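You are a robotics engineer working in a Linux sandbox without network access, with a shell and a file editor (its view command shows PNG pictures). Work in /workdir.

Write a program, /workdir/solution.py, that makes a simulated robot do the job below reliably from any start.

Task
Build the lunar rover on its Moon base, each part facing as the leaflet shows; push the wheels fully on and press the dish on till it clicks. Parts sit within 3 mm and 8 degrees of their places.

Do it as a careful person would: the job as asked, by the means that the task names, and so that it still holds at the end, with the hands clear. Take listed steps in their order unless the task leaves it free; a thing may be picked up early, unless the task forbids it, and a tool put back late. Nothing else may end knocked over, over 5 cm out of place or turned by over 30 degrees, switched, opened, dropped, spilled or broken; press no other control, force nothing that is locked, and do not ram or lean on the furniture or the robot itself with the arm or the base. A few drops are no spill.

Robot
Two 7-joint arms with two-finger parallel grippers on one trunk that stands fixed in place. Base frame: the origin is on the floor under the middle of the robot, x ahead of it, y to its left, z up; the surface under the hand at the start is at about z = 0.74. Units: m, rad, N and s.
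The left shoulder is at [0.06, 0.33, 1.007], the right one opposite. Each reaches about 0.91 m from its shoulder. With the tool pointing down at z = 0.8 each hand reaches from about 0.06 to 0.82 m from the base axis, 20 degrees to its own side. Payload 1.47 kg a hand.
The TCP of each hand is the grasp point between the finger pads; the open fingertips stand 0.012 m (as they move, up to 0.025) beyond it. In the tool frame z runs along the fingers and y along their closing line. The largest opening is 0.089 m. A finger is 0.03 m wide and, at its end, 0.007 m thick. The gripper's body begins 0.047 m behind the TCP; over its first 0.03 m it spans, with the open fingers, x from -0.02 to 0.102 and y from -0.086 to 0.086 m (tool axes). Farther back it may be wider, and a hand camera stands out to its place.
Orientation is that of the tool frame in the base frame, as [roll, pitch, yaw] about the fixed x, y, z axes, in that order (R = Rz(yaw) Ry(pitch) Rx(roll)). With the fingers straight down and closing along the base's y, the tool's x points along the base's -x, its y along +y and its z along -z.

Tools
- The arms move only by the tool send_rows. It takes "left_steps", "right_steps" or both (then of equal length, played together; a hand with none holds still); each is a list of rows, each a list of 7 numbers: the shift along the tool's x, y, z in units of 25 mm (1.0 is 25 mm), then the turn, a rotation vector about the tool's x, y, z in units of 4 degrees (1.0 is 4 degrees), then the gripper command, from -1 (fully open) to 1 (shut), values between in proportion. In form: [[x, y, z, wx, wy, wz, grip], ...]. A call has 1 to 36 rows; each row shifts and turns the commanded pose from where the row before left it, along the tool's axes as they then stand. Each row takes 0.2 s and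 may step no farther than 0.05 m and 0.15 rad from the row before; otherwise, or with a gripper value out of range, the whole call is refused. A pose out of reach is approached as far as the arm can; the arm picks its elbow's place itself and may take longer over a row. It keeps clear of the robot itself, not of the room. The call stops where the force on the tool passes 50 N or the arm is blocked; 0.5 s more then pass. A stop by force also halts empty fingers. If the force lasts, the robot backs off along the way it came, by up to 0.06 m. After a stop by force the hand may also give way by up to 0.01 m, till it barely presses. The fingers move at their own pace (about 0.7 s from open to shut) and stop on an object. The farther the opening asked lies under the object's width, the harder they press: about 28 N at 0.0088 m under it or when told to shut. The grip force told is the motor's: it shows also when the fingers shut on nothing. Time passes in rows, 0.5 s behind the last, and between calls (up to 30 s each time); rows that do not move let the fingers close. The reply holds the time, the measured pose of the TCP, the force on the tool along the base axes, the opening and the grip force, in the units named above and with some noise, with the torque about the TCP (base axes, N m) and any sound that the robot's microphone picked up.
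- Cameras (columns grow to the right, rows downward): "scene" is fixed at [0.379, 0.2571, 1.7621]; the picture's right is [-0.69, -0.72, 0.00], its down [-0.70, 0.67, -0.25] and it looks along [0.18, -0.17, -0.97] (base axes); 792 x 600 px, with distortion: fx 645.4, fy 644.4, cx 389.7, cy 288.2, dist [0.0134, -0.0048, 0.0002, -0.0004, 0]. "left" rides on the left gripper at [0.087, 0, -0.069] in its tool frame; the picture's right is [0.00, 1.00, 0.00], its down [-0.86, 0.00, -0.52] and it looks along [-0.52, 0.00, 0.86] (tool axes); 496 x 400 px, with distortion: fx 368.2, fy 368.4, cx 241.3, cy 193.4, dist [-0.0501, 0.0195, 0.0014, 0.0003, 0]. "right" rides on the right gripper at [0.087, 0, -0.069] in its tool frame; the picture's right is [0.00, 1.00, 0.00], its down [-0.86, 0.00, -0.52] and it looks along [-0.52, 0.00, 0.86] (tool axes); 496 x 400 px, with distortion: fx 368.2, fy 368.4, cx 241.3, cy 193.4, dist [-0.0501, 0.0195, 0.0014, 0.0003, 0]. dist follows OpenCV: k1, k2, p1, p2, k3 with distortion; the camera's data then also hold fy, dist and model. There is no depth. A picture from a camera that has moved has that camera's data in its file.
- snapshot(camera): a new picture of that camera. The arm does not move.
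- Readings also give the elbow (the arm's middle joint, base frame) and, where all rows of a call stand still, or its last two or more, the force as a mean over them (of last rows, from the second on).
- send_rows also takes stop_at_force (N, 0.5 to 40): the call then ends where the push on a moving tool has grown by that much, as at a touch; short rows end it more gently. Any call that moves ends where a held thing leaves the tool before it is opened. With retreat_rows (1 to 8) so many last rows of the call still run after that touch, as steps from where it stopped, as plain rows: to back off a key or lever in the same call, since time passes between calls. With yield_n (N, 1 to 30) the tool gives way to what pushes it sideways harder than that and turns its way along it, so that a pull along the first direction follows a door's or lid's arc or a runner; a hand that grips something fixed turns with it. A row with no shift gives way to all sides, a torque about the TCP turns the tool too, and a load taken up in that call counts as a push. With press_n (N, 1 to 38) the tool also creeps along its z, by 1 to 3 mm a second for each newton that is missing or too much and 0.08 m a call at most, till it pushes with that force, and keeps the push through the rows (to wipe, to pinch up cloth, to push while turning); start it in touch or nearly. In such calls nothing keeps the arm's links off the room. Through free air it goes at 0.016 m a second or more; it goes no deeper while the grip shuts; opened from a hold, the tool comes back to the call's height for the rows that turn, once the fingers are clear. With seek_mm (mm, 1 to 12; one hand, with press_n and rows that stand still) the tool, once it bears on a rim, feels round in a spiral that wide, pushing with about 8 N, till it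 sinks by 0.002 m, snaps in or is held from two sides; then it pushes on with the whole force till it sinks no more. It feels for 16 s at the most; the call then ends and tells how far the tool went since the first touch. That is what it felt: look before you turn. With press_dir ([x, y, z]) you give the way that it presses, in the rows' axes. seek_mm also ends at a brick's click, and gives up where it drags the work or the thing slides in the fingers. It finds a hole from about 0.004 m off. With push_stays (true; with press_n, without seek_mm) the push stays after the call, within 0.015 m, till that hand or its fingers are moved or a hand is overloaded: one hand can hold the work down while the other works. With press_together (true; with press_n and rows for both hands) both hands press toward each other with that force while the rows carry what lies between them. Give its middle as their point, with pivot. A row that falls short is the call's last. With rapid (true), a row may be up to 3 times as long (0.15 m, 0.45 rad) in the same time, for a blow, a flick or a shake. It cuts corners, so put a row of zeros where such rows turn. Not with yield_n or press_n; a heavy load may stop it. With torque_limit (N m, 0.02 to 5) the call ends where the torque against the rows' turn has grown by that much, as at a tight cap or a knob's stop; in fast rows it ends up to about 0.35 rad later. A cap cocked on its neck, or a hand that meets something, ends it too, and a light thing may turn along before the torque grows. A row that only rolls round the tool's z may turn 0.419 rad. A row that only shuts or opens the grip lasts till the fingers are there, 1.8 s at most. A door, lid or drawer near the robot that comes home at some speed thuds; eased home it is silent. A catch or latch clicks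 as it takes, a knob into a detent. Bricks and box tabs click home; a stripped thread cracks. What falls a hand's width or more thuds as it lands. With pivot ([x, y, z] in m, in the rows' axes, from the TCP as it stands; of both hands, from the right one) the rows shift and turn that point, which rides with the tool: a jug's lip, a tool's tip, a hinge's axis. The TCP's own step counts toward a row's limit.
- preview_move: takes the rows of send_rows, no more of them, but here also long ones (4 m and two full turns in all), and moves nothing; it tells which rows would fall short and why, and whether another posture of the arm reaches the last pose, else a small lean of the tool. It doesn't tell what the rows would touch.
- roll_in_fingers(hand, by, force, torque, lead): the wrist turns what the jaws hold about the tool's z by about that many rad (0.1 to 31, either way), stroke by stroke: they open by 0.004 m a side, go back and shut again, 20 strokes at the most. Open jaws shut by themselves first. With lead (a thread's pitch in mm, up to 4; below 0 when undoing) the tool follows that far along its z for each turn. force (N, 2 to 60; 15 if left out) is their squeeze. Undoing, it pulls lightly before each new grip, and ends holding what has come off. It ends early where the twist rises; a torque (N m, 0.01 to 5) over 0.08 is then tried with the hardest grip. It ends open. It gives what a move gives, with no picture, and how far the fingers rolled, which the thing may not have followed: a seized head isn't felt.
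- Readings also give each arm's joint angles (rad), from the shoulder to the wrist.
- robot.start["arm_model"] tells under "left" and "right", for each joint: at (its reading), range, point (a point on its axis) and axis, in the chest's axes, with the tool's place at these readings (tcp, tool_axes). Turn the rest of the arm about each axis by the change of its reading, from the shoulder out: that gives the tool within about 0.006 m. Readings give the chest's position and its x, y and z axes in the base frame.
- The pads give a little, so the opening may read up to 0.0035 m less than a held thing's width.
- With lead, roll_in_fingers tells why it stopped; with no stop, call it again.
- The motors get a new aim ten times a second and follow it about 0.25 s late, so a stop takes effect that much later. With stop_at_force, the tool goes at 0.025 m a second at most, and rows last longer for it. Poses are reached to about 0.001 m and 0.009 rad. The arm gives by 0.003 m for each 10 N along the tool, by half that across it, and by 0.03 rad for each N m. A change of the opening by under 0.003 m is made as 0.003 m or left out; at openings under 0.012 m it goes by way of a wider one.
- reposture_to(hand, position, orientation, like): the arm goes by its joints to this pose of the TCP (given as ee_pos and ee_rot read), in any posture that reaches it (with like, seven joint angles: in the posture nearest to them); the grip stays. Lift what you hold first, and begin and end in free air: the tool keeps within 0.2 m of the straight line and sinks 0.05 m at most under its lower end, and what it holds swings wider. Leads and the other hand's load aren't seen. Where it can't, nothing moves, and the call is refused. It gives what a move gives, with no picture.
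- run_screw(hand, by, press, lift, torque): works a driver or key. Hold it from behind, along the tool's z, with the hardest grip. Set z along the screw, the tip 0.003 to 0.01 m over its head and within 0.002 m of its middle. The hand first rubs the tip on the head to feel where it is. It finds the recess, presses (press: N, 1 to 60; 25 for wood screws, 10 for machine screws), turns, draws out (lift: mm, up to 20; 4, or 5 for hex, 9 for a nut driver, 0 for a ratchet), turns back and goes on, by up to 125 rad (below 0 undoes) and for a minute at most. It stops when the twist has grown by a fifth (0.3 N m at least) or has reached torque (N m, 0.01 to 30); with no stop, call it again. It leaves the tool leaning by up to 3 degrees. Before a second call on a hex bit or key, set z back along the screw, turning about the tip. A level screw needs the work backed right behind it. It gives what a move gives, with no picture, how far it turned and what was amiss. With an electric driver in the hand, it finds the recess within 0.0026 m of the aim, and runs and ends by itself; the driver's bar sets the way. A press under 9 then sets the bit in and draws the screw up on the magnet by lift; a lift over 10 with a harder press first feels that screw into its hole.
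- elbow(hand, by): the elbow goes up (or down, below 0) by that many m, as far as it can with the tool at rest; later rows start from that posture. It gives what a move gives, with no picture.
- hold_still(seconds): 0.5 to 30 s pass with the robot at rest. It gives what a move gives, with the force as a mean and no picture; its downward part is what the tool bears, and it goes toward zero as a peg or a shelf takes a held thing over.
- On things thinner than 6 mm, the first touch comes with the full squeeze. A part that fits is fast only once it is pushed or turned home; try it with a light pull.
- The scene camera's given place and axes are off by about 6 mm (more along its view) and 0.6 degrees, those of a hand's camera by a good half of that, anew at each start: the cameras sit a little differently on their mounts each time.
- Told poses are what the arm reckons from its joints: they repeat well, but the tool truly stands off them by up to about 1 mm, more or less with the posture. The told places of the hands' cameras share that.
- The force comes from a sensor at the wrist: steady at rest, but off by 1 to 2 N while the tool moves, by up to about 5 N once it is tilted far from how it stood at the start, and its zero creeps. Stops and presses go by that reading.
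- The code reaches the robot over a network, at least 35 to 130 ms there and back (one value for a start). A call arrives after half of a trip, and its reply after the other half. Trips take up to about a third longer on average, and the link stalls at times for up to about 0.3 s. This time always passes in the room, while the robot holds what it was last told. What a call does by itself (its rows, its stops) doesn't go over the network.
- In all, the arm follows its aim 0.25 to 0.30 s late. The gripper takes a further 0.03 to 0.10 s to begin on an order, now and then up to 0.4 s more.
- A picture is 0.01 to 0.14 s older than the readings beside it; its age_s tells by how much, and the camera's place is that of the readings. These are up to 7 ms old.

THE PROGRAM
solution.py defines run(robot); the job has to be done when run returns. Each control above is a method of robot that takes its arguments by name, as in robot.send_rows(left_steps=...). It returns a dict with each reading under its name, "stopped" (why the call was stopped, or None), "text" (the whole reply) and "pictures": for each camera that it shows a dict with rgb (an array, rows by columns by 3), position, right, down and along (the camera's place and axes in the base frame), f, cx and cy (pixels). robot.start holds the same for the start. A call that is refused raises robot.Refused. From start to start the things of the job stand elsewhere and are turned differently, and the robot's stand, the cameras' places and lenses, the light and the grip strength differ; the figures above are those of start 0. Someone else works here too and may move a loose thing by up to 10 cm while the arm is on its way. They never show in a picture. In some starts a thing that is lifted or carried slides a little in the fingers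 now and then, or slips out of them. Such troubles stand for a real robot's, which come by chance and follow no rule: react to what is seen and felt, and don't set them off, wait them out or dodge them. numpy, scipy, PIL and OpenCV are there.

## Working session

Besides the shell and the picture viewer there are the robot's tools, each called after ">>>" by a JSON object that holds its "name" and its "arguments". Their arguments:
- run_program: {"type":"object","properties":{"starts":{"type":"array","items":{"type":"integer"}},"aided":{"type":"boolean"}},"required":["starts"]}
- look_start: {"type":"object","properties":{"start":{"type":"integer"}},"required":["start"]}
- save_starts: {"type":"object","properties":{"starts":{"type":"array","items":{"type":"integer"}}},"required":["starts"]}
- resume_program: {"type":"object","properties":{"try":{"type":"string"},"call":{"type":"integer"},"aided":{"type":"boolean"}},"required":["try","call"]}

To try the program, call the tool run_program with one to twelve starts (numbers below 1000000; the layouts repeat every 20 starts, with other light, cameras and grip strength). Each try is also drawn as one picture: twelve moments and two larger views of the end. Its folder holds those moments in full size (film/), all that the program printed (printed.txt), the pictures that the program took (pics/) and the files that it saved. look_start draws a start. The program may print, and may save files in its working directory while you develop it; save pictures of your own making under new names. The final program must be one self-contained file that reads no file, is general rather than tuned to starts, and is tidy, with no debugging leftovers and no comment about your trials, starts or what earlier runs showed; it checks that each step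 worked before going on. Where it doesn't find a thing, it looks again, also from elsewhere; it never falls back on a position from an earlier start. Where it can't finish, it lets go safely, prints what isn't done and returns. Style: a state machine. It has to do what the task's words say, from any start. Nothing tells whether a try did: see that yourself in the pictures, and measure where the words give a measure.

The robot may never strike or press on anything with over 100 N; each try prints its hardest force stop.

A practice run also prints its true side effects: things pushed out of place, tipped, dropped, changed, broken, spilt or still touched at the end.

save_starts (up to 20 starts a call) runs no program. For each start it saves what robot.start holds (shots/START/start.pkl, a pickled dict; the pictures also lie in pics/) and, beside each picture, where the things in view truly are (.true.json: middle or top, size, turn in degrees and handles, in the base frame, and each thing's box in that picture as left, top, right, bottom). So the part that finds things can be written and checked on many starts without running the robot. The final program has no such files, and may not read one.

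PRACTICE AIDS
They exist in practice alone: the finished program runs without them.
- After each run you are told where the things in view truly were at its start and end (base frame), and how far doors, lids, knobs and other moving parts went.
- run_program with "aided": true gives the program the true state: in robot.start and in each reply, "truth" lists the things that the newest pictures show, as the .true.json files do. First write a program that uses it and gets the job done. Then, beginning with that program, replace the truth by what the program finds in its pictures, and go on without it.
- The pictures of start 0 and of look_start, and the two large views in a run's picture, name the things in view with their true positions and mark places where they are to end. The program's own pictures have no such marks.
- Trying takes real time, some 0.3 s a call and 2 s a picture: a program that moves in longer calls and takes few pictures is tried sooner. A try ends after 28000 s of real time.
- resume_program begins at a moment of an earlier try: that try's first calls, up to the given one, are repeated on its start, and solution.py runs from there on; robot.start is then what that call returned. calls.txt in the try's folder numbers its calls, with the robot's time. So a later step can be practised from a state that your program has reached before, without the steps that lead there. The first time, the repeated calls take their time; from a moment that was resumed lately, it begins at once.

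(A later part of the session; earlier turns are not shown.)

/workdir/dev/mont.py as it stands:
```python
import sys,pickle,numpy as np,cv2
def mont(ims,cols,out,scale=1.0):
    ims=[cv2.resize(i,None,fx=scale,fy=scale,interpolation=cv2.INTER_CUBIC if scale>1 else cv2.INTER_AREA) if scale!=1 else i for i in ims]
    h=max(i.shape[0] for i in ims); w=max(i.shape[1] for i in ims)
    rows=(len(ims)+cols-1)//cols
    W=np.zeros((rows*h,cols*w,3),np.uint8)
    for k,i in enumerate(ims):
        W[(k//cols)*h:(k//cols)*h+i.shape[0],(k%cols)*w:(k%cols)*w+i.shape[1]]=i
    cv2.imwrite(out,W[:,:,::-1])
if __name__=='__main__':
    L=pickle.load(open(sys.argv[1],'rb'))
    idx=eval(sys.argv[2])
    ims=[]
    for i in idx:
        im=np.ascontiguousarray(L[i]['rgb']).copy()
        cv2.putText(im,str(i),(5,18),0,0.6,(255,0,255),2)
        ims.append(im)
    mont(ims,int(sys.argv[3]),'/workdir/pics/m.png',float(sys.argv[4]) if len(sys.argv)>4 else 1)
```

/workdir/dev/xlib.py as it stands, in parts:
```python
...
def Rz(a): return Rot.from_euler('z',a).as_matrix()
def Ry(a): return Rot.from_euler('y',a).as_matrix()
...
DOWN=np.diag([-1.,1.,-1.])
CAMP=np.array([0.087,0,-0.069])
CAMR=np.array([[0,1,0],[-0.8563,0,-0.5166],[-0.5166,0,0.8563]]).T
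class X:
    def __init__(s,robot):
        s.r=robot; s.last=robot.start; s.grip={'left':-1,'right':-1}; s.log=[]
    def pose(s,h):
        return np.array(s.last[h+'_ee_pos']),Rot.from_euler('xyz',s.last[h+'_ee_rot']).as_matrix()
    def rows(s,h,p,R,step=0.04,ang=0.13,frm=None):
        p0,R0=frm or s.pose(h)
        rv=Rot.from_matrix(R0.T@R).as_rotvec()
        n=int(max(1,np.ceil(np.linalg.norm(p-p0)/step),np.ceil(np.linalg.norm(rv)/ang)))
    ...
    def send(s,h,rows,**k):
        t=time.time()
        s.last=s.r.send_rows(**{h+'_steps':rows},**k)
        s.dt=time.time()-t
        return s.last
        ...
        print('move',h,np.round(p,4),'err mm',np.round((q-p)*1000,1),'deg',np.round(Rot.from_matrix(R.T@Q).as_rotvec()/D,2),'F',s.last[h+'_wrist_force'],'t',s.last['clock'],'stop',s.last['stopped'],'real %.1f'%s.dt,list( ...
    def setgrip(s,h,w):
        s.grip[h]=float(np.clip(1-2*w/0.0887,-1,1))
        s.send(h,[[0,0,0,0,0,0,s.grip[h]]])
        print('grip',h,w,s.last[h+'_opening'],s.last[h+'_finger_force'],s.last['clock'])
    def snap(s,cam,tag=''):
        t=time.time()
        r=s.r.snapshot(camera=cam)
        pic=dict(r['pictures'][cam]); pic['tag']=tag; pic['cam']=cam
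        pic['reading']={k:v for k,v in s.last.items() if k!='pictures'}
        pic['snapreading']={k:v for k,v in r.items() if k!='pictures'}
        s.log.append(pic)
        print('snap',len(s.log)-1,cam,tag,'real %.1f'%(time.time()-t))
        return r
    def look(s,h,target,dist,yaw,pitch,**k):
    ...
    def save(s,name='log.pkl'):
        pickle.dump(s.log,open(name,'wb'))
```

View /workdir/pics/m.png

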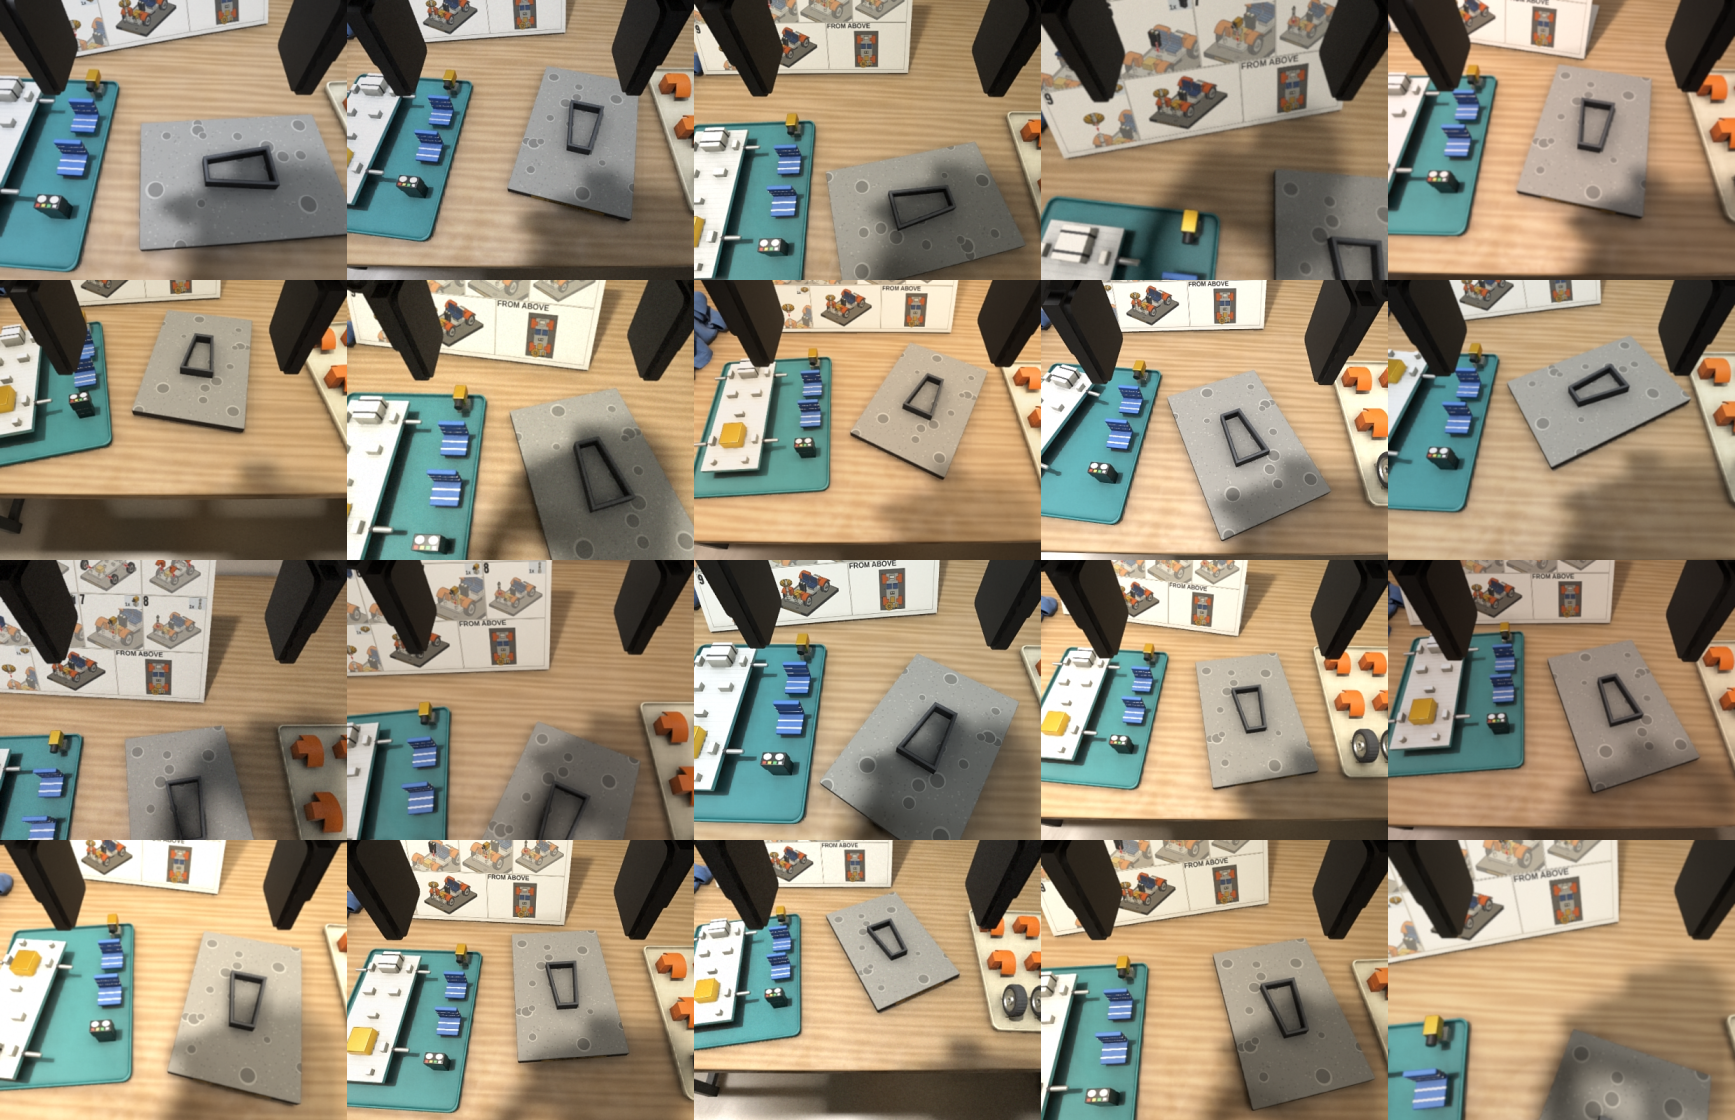

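```bash
cd /workdir/dev && python3 - <<'EOF'
s=open('xlib.py').read()
s=s.replace("s.log=[]","s.log=[]; s.yaw={'left':0.,'right':0.}; s.tilt={'left':0.,'right':0.}")
s=s.replace('''    def setgrip''','''    def go(s,h,p,yaw,tilt=0,step=0.04,ang=0.13,quiet=False,**k):
        p=np.array(p,float); p0,R0=s.pose(h)
        y0,t0=s.yaw[h],s.tilt[h]
        n=int(max(1,np.ceil(np.linalg.norm(p-p0)/step),np.ceil(np.hypot(yaw-y0,tilt-t0)*D/ang)))
        rows=[]; pp,Rp=p0,R0
        for i in range(1,n+1):
            a=i/n; q=p0+(p-p0)*a; Q=ori(y0+(yaw-y0)*a,t0+(tilt-t0)*a)
            rows.append([float(v) for v in list(Rp.T@(q-pp)/0.025)+list(Rot.from_matrix(Rp.T@Q).as_rotvec()/(4*D))+[s.grip[h]]])
            pp,Rp=q,Q
        for i in range(0,len(rows),36):
            s.send(h,rows[i:i+36],**k)
            if s.last['stopped']: break
        s.yaw[h],s.tilt[h]=yaw,tilt
        q,Q=s.pose(h)
        if not quiet or s.last['stopped']: print('go',h,np.round(p,4),yaw,tilt,'err',np.round((q-p)*1000,1),np.round(Rot.from_matrix(Rp.T@Q).as_rotvec()/D,1),'F',s.last[h+'_wrist_force'],'t',s.last['clock'],s.last['stopped'],'j7',s.last[h+'_joint angles'][6])
    def view(s,h,target,dist,yaw,pitch,tag='',zmin=0.83,**k):
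        R=ori(yaw,pitch-31.1); al=R@CAMR[:,2]
        p=np.array(target)-al*dist-R@CAMP
        if p[2]<zmin: print('low',p); p[2]=zmin
        s.go(h,p,yaw,pitch-31.1,quiet=True,**k)
        s.r.hold_still(seconds=0.5)
        s.last=s.r.hold_still(seconds=0.5) if False else s.last
        s.snap(h,tag)
    def setgrip''')
s=s.replace("class X:","def ori(yaw,tilt=0): return Rz(yaw*D)@Ry(-tilt*D)@DOWN\nclass X:")
s=s.replace("        print('snap',len(s.log)-1,cam,tag,'real %.1f'%(time.time()-t))\n","")
open('xlib.py','w').write(s)
EOF
cat ../shots/12/pics/*.true.json | python3 -c "
import sys,re
print(re.findall(r'\{\"name\": \"rover leaflet\".*?\}',sys.stdin.read()))"
cat > e2.py <<'EOF'
def run(robot):
    x=X(robot)
    x.go('right',[0.40,-0.45,1.05],0)
    C=np.array([0.537,0.319,0.775])
    for yaw in (10,50,90,135,180,225,270,315):
        x.view('left',C,0.24,yaw,35,'chassis')
    for yaw in (315,270,180,90,10):
        x.view('left',C,0.25,yaw,5,'chassis')
    for dx in (-0.06,0,0.06):
        x.view('left',C+[dx,0,0],0.17,10,10,'chassis')
    for dx in (-0.06,0,0.06):
        x.view('left',C+[dx,0,0],0.18,90,45,'chassis')
    x.view('left',C,0.26,90,70,'chassis')
    x.view('left',C,0.28,10,70,'chassis')
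    x.go('left',[0.5,0.25,0.95],10)
    for P in ([0.495,0.208,0.77],[0.622,0.207,0.77]):
        for yaw,pitch in ((0,5),(0,45),(45,45),(90,45),(135,45),(180,45),(225,45),(270,45)):
            x.view('left',P,0.18,yaw,pitch,'small')
        x.go('left',[0.5,0.25,0.95],0)
    B=np.array([0.505,0.021,0.76])
    for yaw,pitch,d in ((0,5,0.3),(0,35,0.3),(57,10,0.17),(57,45,0.18),(147,10,0.17),(147,45,0.18),(237,45,0.18),(237,35,0.3)):
        x.view('left',B,d,yaw,pitch,'base')
    x.go('left',[0.45,0.3,1.0],10)
    for P,tag in (([0.445,-0.215,0.77],'wheel'),([0.58,-0.21,0.76],'fender'),([0.605,-0.342,0.775],'mast')):
        for yaw,pitch in ((0,5),(0,45),(-45,45),(-90,50),(-135,45),(-180,45),(-225,45),(-270,50)):
            x.view('right',P,0.19,yaw,pitch,tag)
        x.go('right',[0.5,-0.25,0.95],0)
    x.save()
EOF
cat xlib.py e2.py > ../solution.py
```

```text
[]
```

>>> {"name": "run_program", "arguments": {"starts": [12]}}

```text
start 12: the program ran to its end; ended at 275 s after 220 calls; force stops 0; side effects: none; picture: runs/003_start12/film.png
truly, at the start (base frame, m): moon base middle [0.505, 0.021, 0.756], turned 57.0 degrees; rover chassis middle [0.537, 0.319, 0.77], turned -90.0 degrees; rover wheel middle [0.445, -0.19, 0.77], turned -114.0 degrees; orange fender middle [0.535, -0.193, 0.758], turned -90.0 degrees; rover wheel middle [0.445, -0.24, 0.77], turned -114.0 degrees; orange fender middle [0.535, -0.266, 0.758], turned -90.0 degrees; rover wheel middle [0.445, -0.29, 0.77], turned -114.0 degrees; orange fender middle [0.63, -0.193, 0.758], turned -90.0 degrees; rover wheel middle [0.445, -0.34, 0.77], turned -114.0 degrees; orange fender middle [0.63, -0.266, 0.758], turned -90.0 degrees; blue rover seat middle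 [0.525, 0.207, 0.767], turned -90.0 degrees; blue rover seat middle [0.59, 0.207, 0.767], turned -90.0 degrees; black console middle [0.465, 0.21, 0.764], turned -90.0 degrees; gold camera middle [0.654, 0.207, 0.763], turned -90.0 degrees; antenna mast middle [0.64, -0.343, 0.777], turned -90.0 degrees; gold dish antenna middle [0.573, -0.342, 0.761], turned -19.0 degrees
truly, at the end (base frame, m): moon base middle [0.505, 0.021, 0.756], turned 57.0 degrees; rover chassis middle [0.537, 0.319, 0.77], turned -90.0 degrees; rover wheel middle [0.445, -0.19, 0.77], turned -114.0 degrees; orange fender middle [0.535, -0.193, 0.758], turned -90.0 degrees; rover wheel middle [0.445, -0.24, 0.77], turned -114.0 degrees; orange fender middle [0.535, -0.266, 0.758], turned -90.0 degrees; rover wheel middle [0.445, -0.29, 0.77], turned -114.0 degrees; orange fender middle [0.63, -0.193, 0.758], turned -90.0 degrees; rover wheel middle [0.445, -0.34, 0.77], turned -114.0 degrees; orange fender middle [0.63, -0.266, 0.758], turned -90.0 degrees; blue rover seat middle [0.525, 0.207, 0.767], turned -90.0 degrees; blue rover seat middle [0.59, 0.207, 0.767], turned -90.0 degrees; black console middle [0.465, 0.21, 0.764], turned -90.0 degrees; gold camera middle [0.654, 0.207, 0.763], turned -90.0 degrees; antenna mast middle [0.64, -0.343, 0.777], turned -90.0 degrees; gold dish antenna middle [0.573, -0.342, 0.761], turned -19.0 degrees
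go right [ 0.4  -0.45  1.05] 0 0 err [-0.7 -0.4  0. ] [-0.1  0.  -0.1] F [-0.3, -0.2, 0.2] t 1.2 None j7 -2.93
go left [0.5  0.25 0.95] 10 0 err [0.6 1.1 0.7] [ 0.   0.1 -0.2] F [0.2, -0.1, -0.1] t 68.5 None j7 -2.185
go left [0.5  0.25 0.95] 0 0 err [-0.6 -0.5  0.3] [ 0.2 -0.2  0. ] F [0.1, 0.1, 0.3] t 103.2 None j7 -3.06
go left [0.5  0.25 0.95] 0 0 err [ 0.  -0.3 -0.3] [-0.4 -0.2  0.1] F [0.1, -0.2, 0.3] t 138.8 None j7 -2.241
go left [0.45 0.3  1.  ] 10 0 err [1.  0.7 0.4] [ 0.2  0.3 -0.1] F [0.1, -0.2, -0.1] t 174.9 None j7 -2.075
go right [ 0.5  -0.25  0.95] 0 0 err [ 0.2  0.6 -0.6] [ 0.2 -0.  -0.2] F [0.4, 0.2, -0.1] t 209.0 None j7 -2.62
go right [ 0.5  -0.25  0.95] 0 0 err [-0.1  0.4 -0.2] [-0.3  0.  -0.4] F [0.2, -0.2, 0.0] t 242.1 None j7 -2.381
go right [ 0.5  -0.25  0.95] 0 0 err [-0.3  0.   0.9] [-0.3 -0.1 -0. ] F [0.3, 0.2, -0.2] t 275.4 None j7 -2.375
```

```bash
cd /workdir; sed -i 's/im=np.ascontiguousarray(L\[i\]\[.rgb.\]).copy()/im=np.ascontiguousarray(L[i]["rgb"][::-1,::-1]).copy()/' dev/mont.py; python3 dev/mont.py runs/003_start12/log.pkl "[0,2,4,8,13,15,16,19,20]" 3 1.25
```

```text
(no output)
```

View /workdir/pics/m.png

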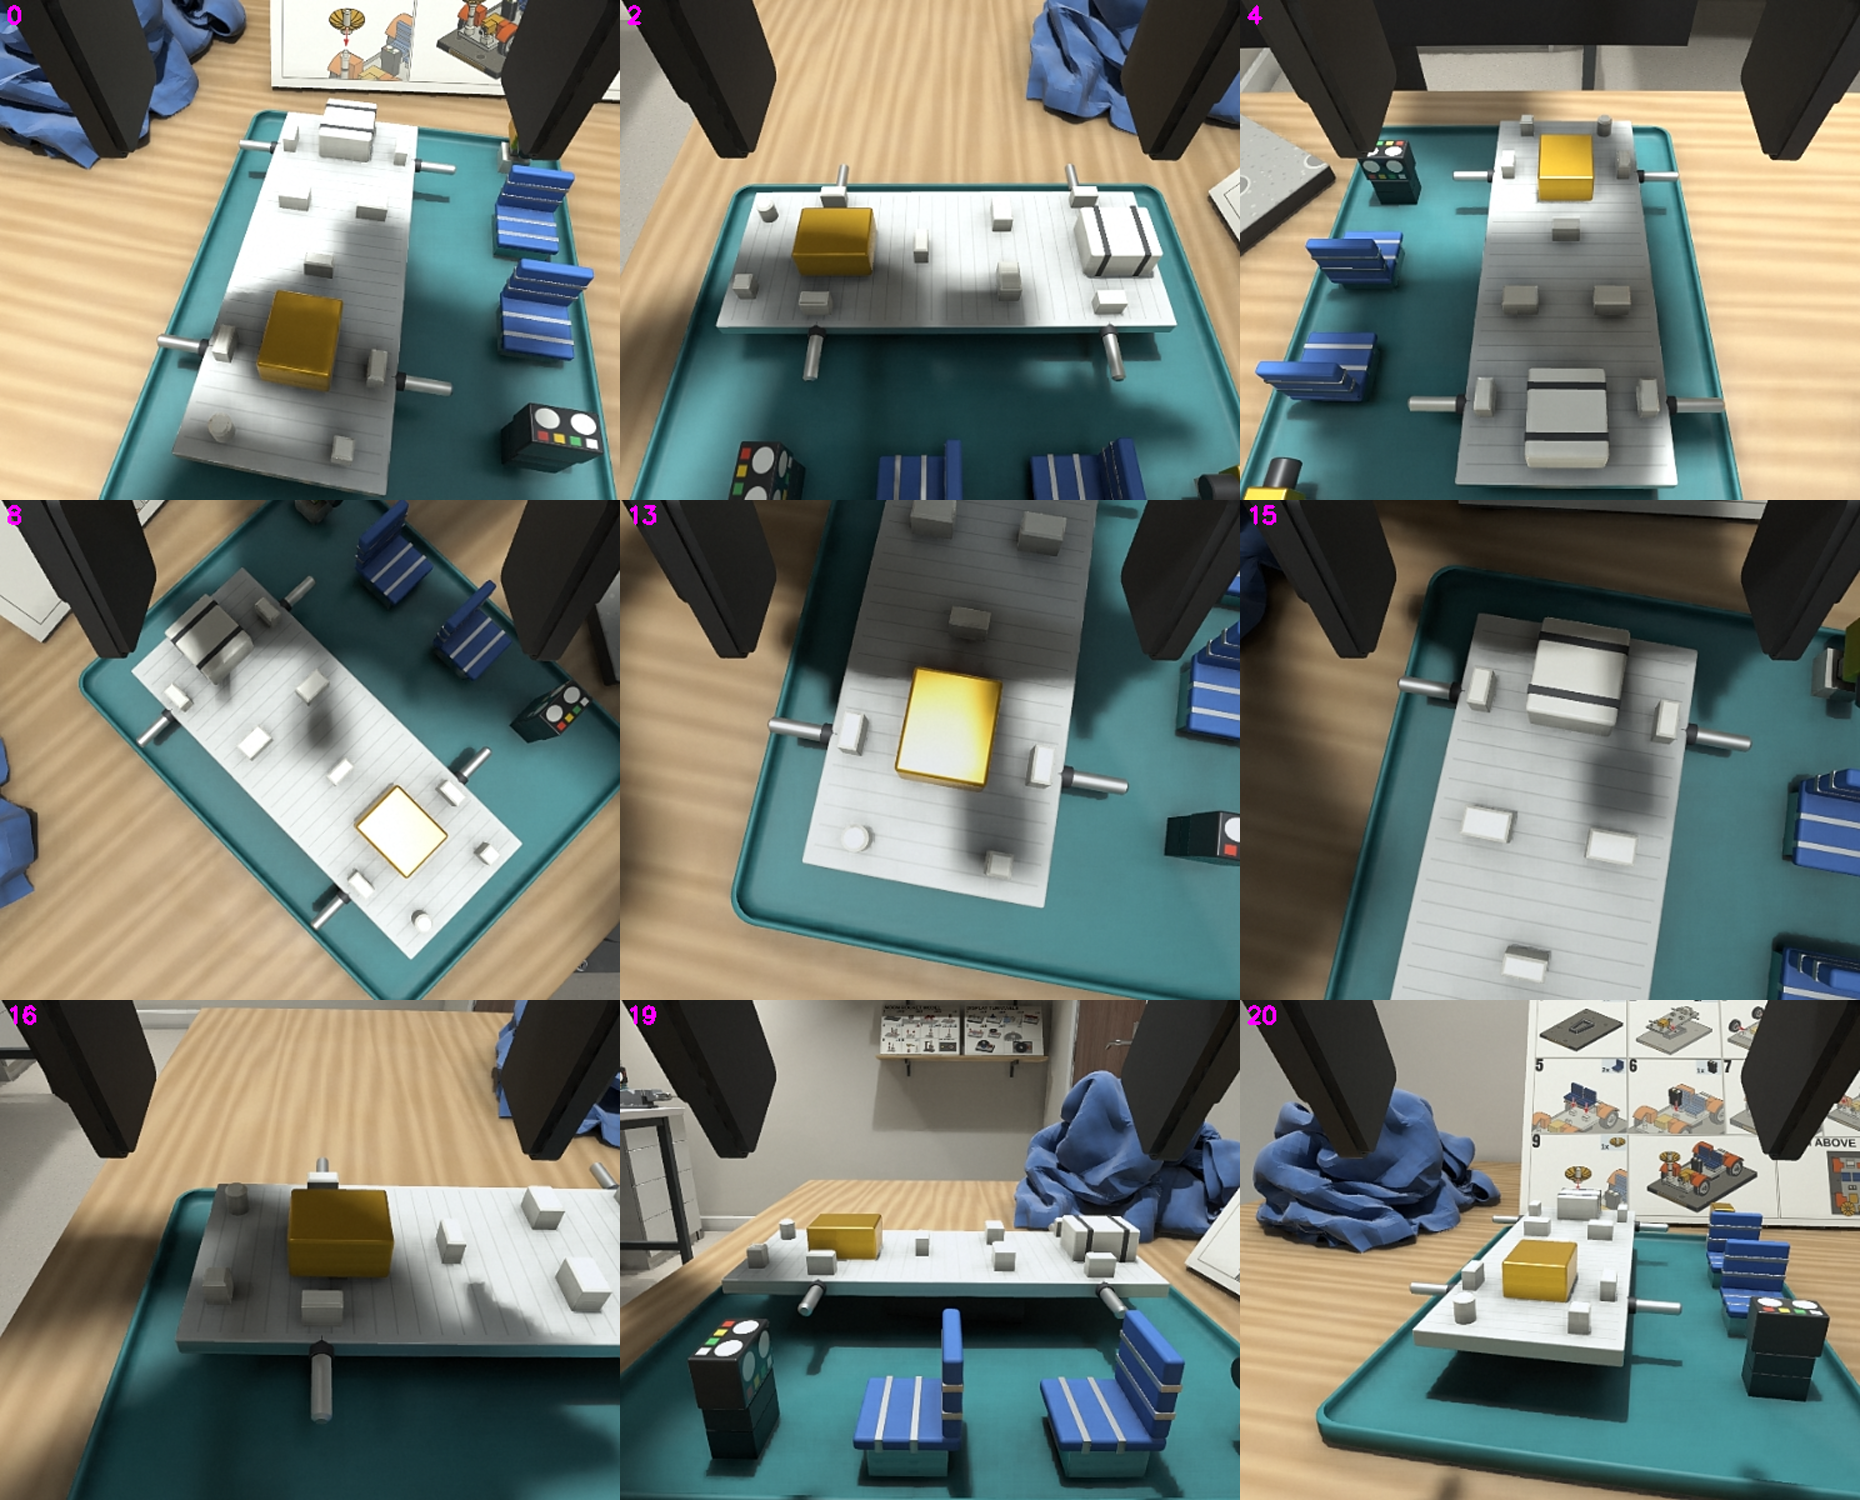

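```bash
cd /workdir; python3 dev/mont.py runs/003_start12/log.pkl "[21,22,26,29,32,34,36,39,42]" 3 1.2; cp pics/m.png pics/ma.png;  python3 dev/mont.py runs/003_start12/log.pkl "[45,48,52,53,56,60,61,64,66]" 3 1.2
```

```text
(no output)
```

View /workdir/pics/ma.png

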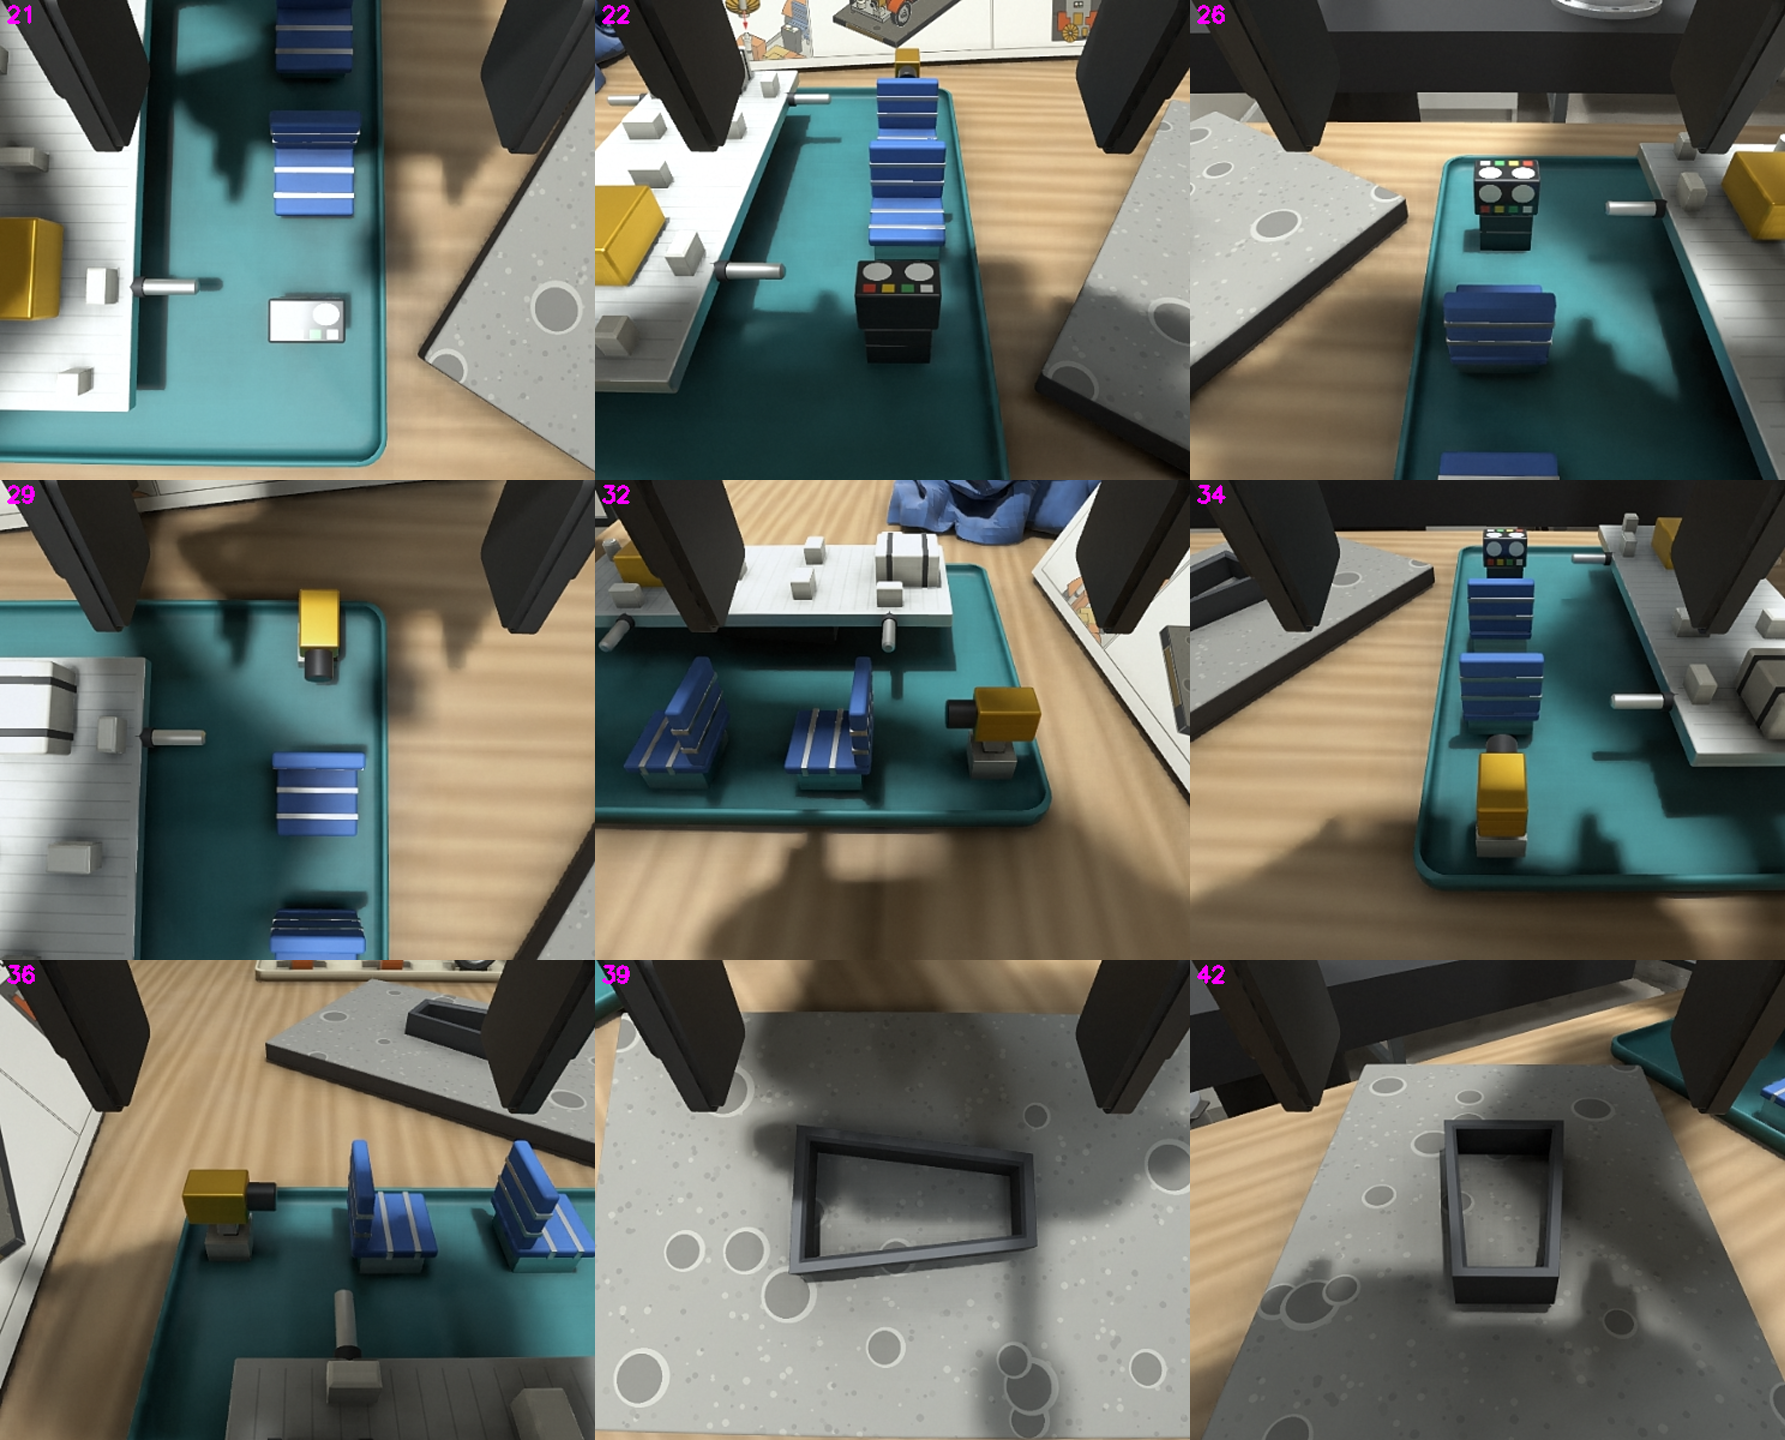

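View /workdir/pics/m.png

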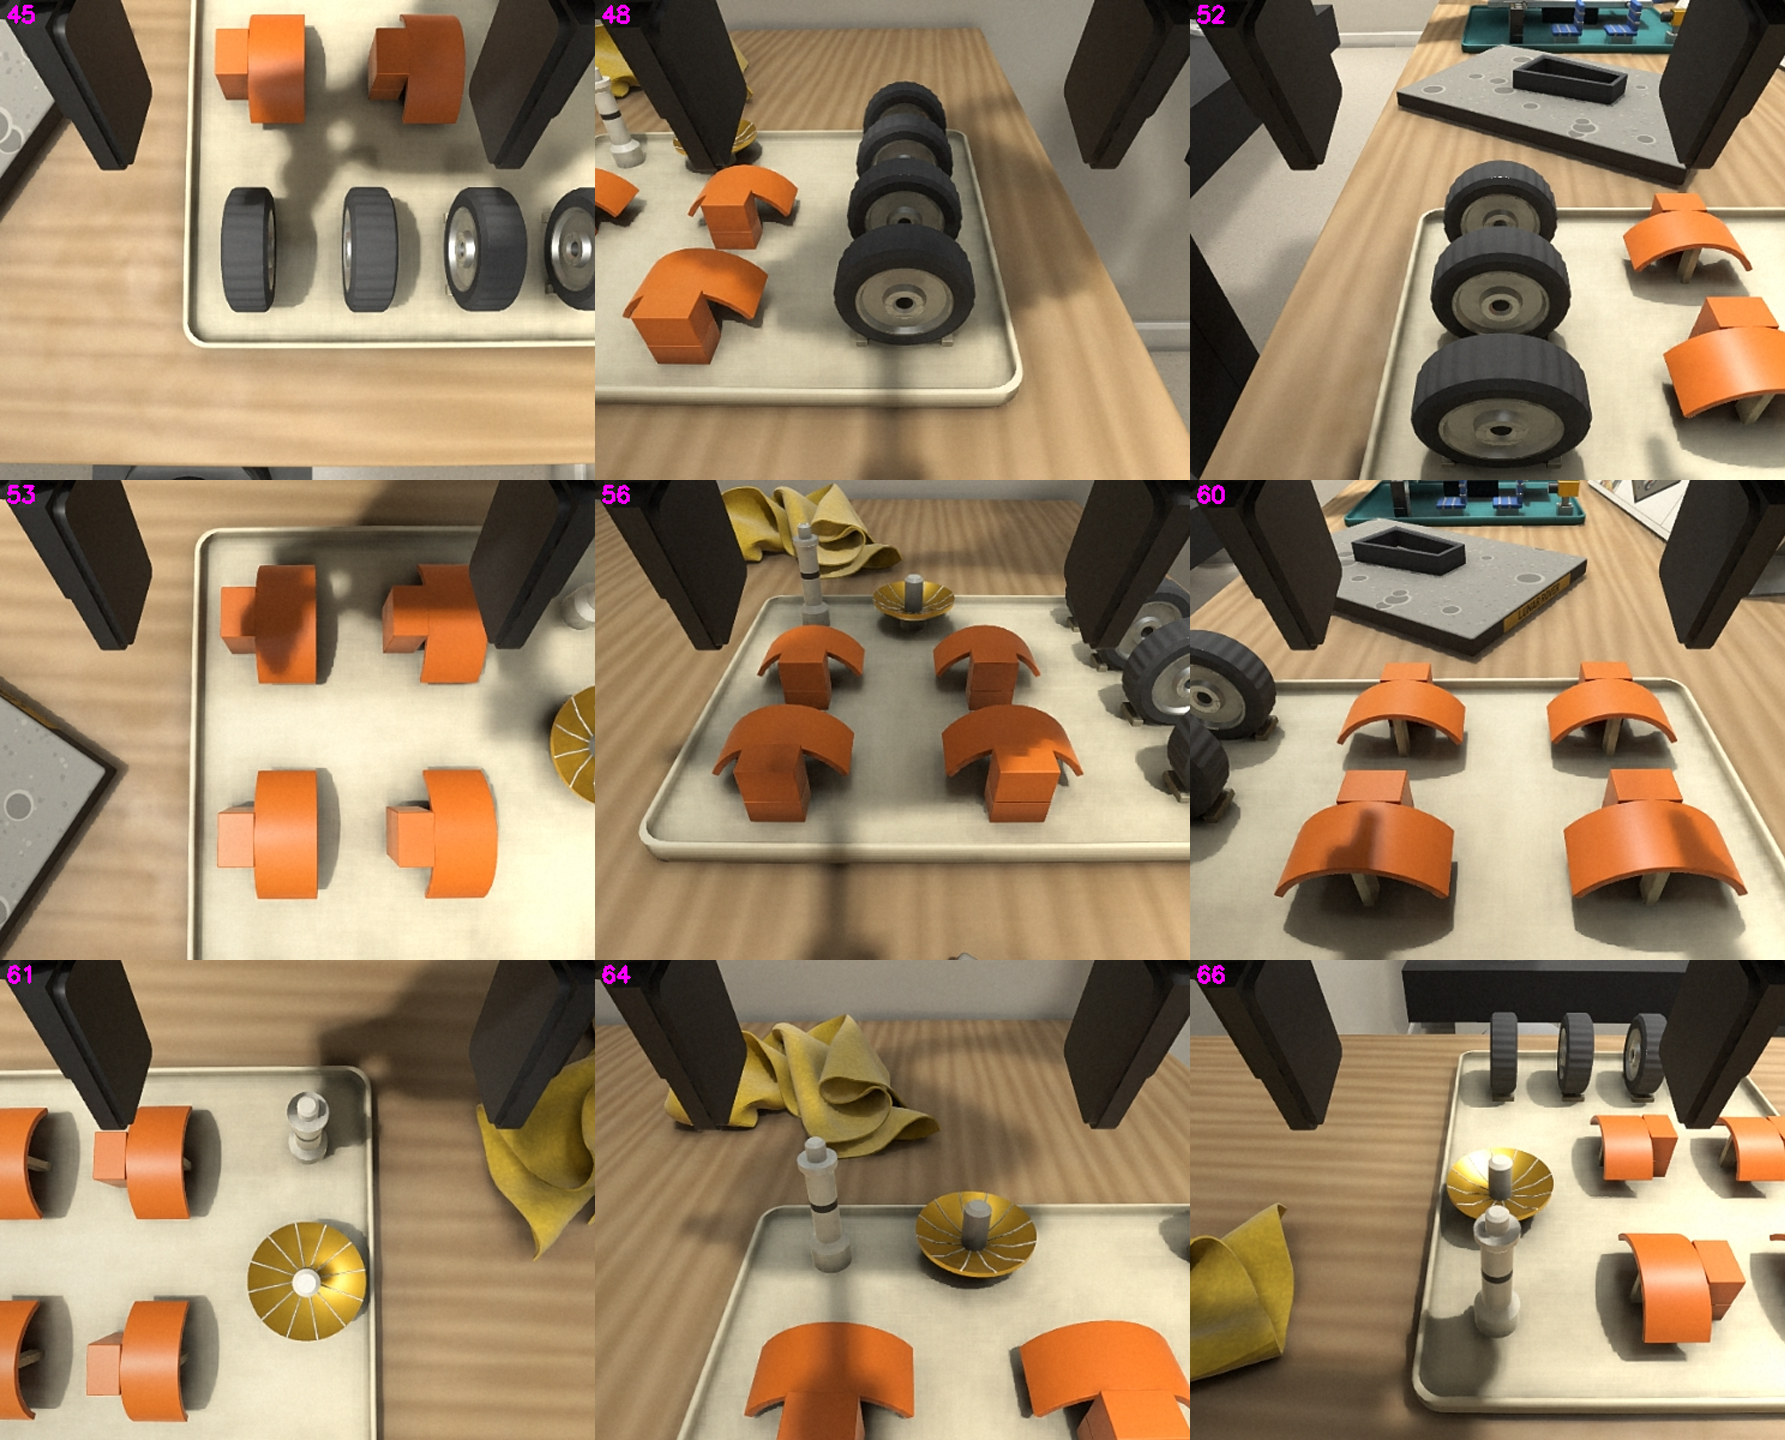

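```bash
cd /workdir/dev && cat > ba.py <<'EOF'
import pickle,sys,numpy as np,cv2
from scipy.spatial.transform import Rotation as Rot
from scipy.optimize import least_squares
import scipy.sparse as sp
def camR(p):
    R=np.array([p['right'],p['down'],p['along']]).T
    U,_,V=np.linalg.svd(R); return U@V
def K(p): return np.array([[p['f'],0,p['cx']],[0,p['fy'],p['cy']],[0,0,1]])
def und(p,uv): return cv2.undistortPoints(np.array(uv,float).reshape(-1,1,2),K(p),np.array(p['dist'])).reshape(-1,2)
def run(L,hand):
    idx=[i for i,p in enumerate(L) if p['cam']==hand]
    sift=cv2.SIFT_create(contrastThreshold=0.015,enable_precise_upscale=True)
    F={}
    for i in idx:
        g=cv2.cvtColor(L[i]['rgb'],cv2.COLOR_RGB2GRAY)
        m=np.full(g.shape,255,np.uint8); m[255:,:135]=0; m[255:,370:]=0
        k,d=sift.detectAndCompute(g,m)
        F[i]=(und(L[i],[q.pt for q in k]),d)
    R0={i:camR(L[i]) for i in idx}; P0={i:np.array(L[i]['position']) for i in idx}
    bf=cv2.BFMatcher(); M=[]
    for a in idx:
        for b in idx:
            if b<=a or np.linalg.norm(P0[a]-P0[b])>0.35: continue
            mm=[m for m,n in bf.knnMatch(F[a][1],F[b][1],k=2) if m.distance<0.7*n.distance]
            if len(mm)<8: continue
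            xa=np.c_[F[a][0][[m.queryIdx for m in mm]],np.ones(len(mm))]; xb=np.c_[F[b][0][[m.trainIdx for m in mm]],np.ones(len(mm))]
            ra=xa@R0[a].T; rb=xb@R0[b].T
            n=np.cross(ra,rb); nn=np.linalg.norm(n,axis=1)
            ok=(np.abs(n@(P0[b]-P0[a]))/nn<0.012)&(nn>0.1)
            for u,v in zip(xa[ok],xb[ok]): M.append((a,b,*u,*v))
    M=np.array(M); pos={i:k for k,i in enumerate(idx)}
    A=np.array([pos[int(v)] for v in M[:,0]]); B=np.array([pos[int(v)] for v in M[:,1]])
    R0=np.array([R0[i] for i in idx]); P0=np.array([P0[i] for i in idx]); n=len(idx)
    def cams(x):
        v=x[6:].reshape(n,6) if len(x)>6 else np.zeros((n,6))
        R=Rot.from_rotvec(v[:,3:]*1e-3).as_matrix()@R0@Rot.from_rotvec(x[3:6]*1e-3).as_matrix()
        P=P0+R0@x[:3]*1e-3+v[:,:3]*1e-3
        return R,P
    def res(x):
        R,P=cams(x)
        ra=np.einsum('nij,nj->ni',R[A],M[:,2:5]); rb=np.einsum('nij,nj->ni',R[B],M[:,5:8])
        t=P[B]-P[A]
        ea=np.cross(t,ra); eb=np.cross(t,rb)
        e=np.sum(ea*rb,1)/np.sqrt(np.sum(ea**2,1)+np.sum(eb**2,1))*368/0.3
        e=np.sign(e)*np.sqrt(np.log1p(e**2/4)*4)
        if len(x)==6: return e
        return np.r_[e,(x[6:].reshape(n,6)/[.4,.4,.4,1,1,1]).ravel()]
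    x=least_squares(res,np.zeros(6)).x
    print(hand,len(M),'handeye',x.round(2),np.median(np.abs(res(x)))*0.3)
    S=sp.lil_matrix((len(M)+6*n,6+6*n)); S[:len(M),:6]=1
    for k in range(6):
        S[np.arange(len(M)),6+A*6+k]=1; S[np.arange(len(M)),6+B*6+k]=1
    S[np.arange(6*n)+len(M),np.arange(6*n)+6]=1
    x=least_squares(res,np.r_[x,np.zeros(6*n)],jac_sparsity=S,max_nfev=40).x
    print('handeye',x[:6].round(2),np.median(np.abs(res(x)[:len(M)]))*0.3,'per view sd',x[6:].reshape(n,6).std(0).round(2))
    R,P=cams(x)
    for k,i in enumerate(idx):
        L[i]['R']=R[k]; L[i]['P']=P[k]; L[i]['he']=x[:6]; L[i]['nm']=int((A==k).sum()+(B==k).sum())
    print([L[i]['nm'] for i in idx])
if __name__=='__main__':
    L=pickle.load(open(sys.argv[1],'rb'))
    for h in ('left','right'):
        if any(p['cam']==h for p in L): run(L,h)
    pickle.dump(L,open(sys.argv[2],'wb'))
EOF
time python3 ba.py ../runs/003_start12/log.pkl c12.pkl
python3 - <<'EOF'
import pickle,numpy as np
from scipy.spatial.transform import Rotation as Rot
L=pickle.load(open('/workdir/dev/c12.pkl','rb'))
for i in (0,5,10,20,45,50,60):
    p=L[i];h=p['cam'];r=p['reading']
    R=Rot.from_euler('xyz',r[h+'_ee_rot']).as_matrix()
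    print(i,(R.T@(p['position']-np.array(r[h+'_ee_pos']))).round(4),(R.T@p['along']).round(4),(R.T@p['right']).round(4),p['age_s'])
print(L[0]['snapreading'])
EOF
```

```text
left 3200 handeye [ 1.97 -2.67  2.65 -4.09  5.51 -6.72] 0.7342713080232396
handeye [ 1.75 -2.54  2.46 -4.23  6.16 -5.99] 0.681933233625324 per view sd [0.37 0.31 0.47 1.06 1.07 0.87]
[274, 252, 215, 218, 141, 149, 93, 212, 217, 202, 199, 244, 276, 116, 178, 101, 96, 130, 172, 145, 100, 90, 156, 168, 123, 125, 162, 133, 189, 90, 174, 185, 103, 57, 94, 80, 135, 105, 74, 92, 75, 67, 41, 61, 91]
right 914 handeye [ 0.4   0.78 -3.76 -2.68  8.47  2.11] 1.0283512978933058
handeye [ 0.16 -0.1  -3.44 -6.54  9.17  2.18] 1.00849571457473 per view sd [0.38 0.4  0.37 0.8  1.19 0.7 ]
[25, 62, 69, 30, 34, 68, 72, 81, 31, 127, 83, 44, 64, 107, 103, 135, 64, 102, 89, 72, 79, 61, 112, 114]
0 [ 0.0863 -0.0016 -0.0692] [-0.5185  0.0013  0.8551] [ 1.1000e-03  1.0001e+00 -1.0000e-03] 0.027
5 [ 0.0862  0.0012 -0.0692] [-0.5163 -0.0015  0.8565] [-3.1e-03  1.0e+00 -1.0e-04] 0.022
10 [ 0.0869  0.0007 -0.069 ] [-5.171e-01 -5.000e-04  8.559e-01] [0.002  1.     0.0017] 0.028
20 [ 0.0865 -0.0016 -0.0695] [-0.5163  0.0014  0.8564] [ 8.0e-04  1.0e+00 -1.2e-03] 0.027
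45 [ 0.087   0.0008 -0.0704] [-5.183e-01  5.000e-04  8.552e-01] [-0.0011  1.     -0.0012] 0.055
50 [ 0.0866 -0.0015 -0.0704] [-5.172e-01  6.000e-04  8.559e-01] [2.6e-03 1.0e+00 8.0e-04] 0.042
60 [ 0.085  -0.0001 -0.0699] [-0.5174  0.0024  0.8557] [ 3.5e-03  1.0e+00 -8.0e-04] 0.038
{'stopped': None, 'text': 'taken', 'taken': ''}
real	0m9.108s
user	0m11.790s
sys	0m0.578s
```

```bash
cd /workdir/dev && cat > ortho.py <<'EOF'
import pickle,numpy as np,cv2
from mont import mont
from scipy.spatial.transform import Rotation as Rot
def proj(p,X):
    c=(X-p['P'])@p['R']; x=c[...,0]/c[...,2]; y=c[...,1]/c[...,2]
    k1,k2,p1,p2,k3=p['dist']; r=x*x+y*y; g=1+k1*r+k2*r*r
    return np.stack([p['f']*(x*g+2*p1*x*y+p2*(r+2*x*x))+p['cx'],p['fy']*(y*g+p1*(r+2*y*y)+2*p2*x*y)+p['cy']],-1)
def ortho(p,O,yaw,plane,ur,vr,s=6,grid=10,gamma=1.0):
    """plane: ('z',h) shows own x (right), y (up); ('x',h): y right,z up; ('y',h): x right, z up. mm"""
    R=Rot.from_euler('z',yaw,degrees=True).as_matrix()
    u,v=np.meshgrid(np.arange(ur[0],ur[1],1/s),np.arange(vr[1],vr[0],-1/s)); h=np.full(u.shape,plane[1])
    Q=np.stack({'z':(u,v,h),'x':(h,u,v),'y':(u,h,v)}[plane[0]],-1)
    uv=proj(p,Q*1e-3@R.T+O).astype(np.float32)
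    im=cv2.remap(p['rgb'],uv[...,0],uv[...,1],cv2.INTER_CUBIC)
    im=(255*(im/255.)**gamma).astype(np.uint8)
    for a in range(int(np.ceil(ur[0]/grid))*grid,int(ur[1]),grid):
        for b in range(int(np.ceil(vr[0]/grid))*grid,int(vr[1]),grid):
            cv2.drawMarker(im,(int(round((a-ur[0])*s)),int(round((vr[1]-b)*s))),(255,0,0),cv2.MARKER_CROSS,5 if a and b else 11)
        cv2.putText(im,str(a),(int((a-ur[0])*s)-10,im.shape[0]-4),0,0.4,(255,255,0),1)
    for b in range(int(np.ceil(vr[0]/grid))*grid,int(vr[1]),grid):
        cv2.putText(im,str(b),(2,int((vr[1]-b)*s)+4),0,0.4,(255,255,0),1)
    return im
def tri(L,obs):
    A=np.zeros((3,3));b=np.zeros(3)
    for i,u,v in obs:
        p=L[i]; K=np.array([[p['f'],0,p['cx']],[0,p['fy'],p['cy']],[0,0,1]])
        x=cv2.undistortPoints(np.array([[[u,v]]],float),K,np.array(p['dist']))[0,0]
        r=p['R']@np.r_[x,1]; r/=np.linalg.norm(r); M=np.eye(3)-np.outer(r,r); A+=M; b+=M@p['P']
    return np.linalg.solve(A,b)
EOF
python3 - <<'EOF'
import sys; sys.path.insert(0,'/workdir/dev')
from ortho import *
L=pickle.load(open('/workdir/dev/c12.pkl','rb'))
O=np.array([0.537,0.319,0.744])
ims=[ortho(L[i],O,-90,('z',z),(-75,75),(-115,115),s=4) for i,z in ((9,34),(11,34),(2,34))]
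mont(ims,3,'/workdir/pics/m.png')
ims=[ortho(L[19],O,-90,('x',40),(-115,115),(0,60),s=7,gamma=0.6),ortho(L[19],O,-90,('x',15),(-115,115),(-5,60),s=7,gamma=0.5)]
mont(ims,1,'/workdir/pics/ma.png')
EOF
```

```text
(no output)
```

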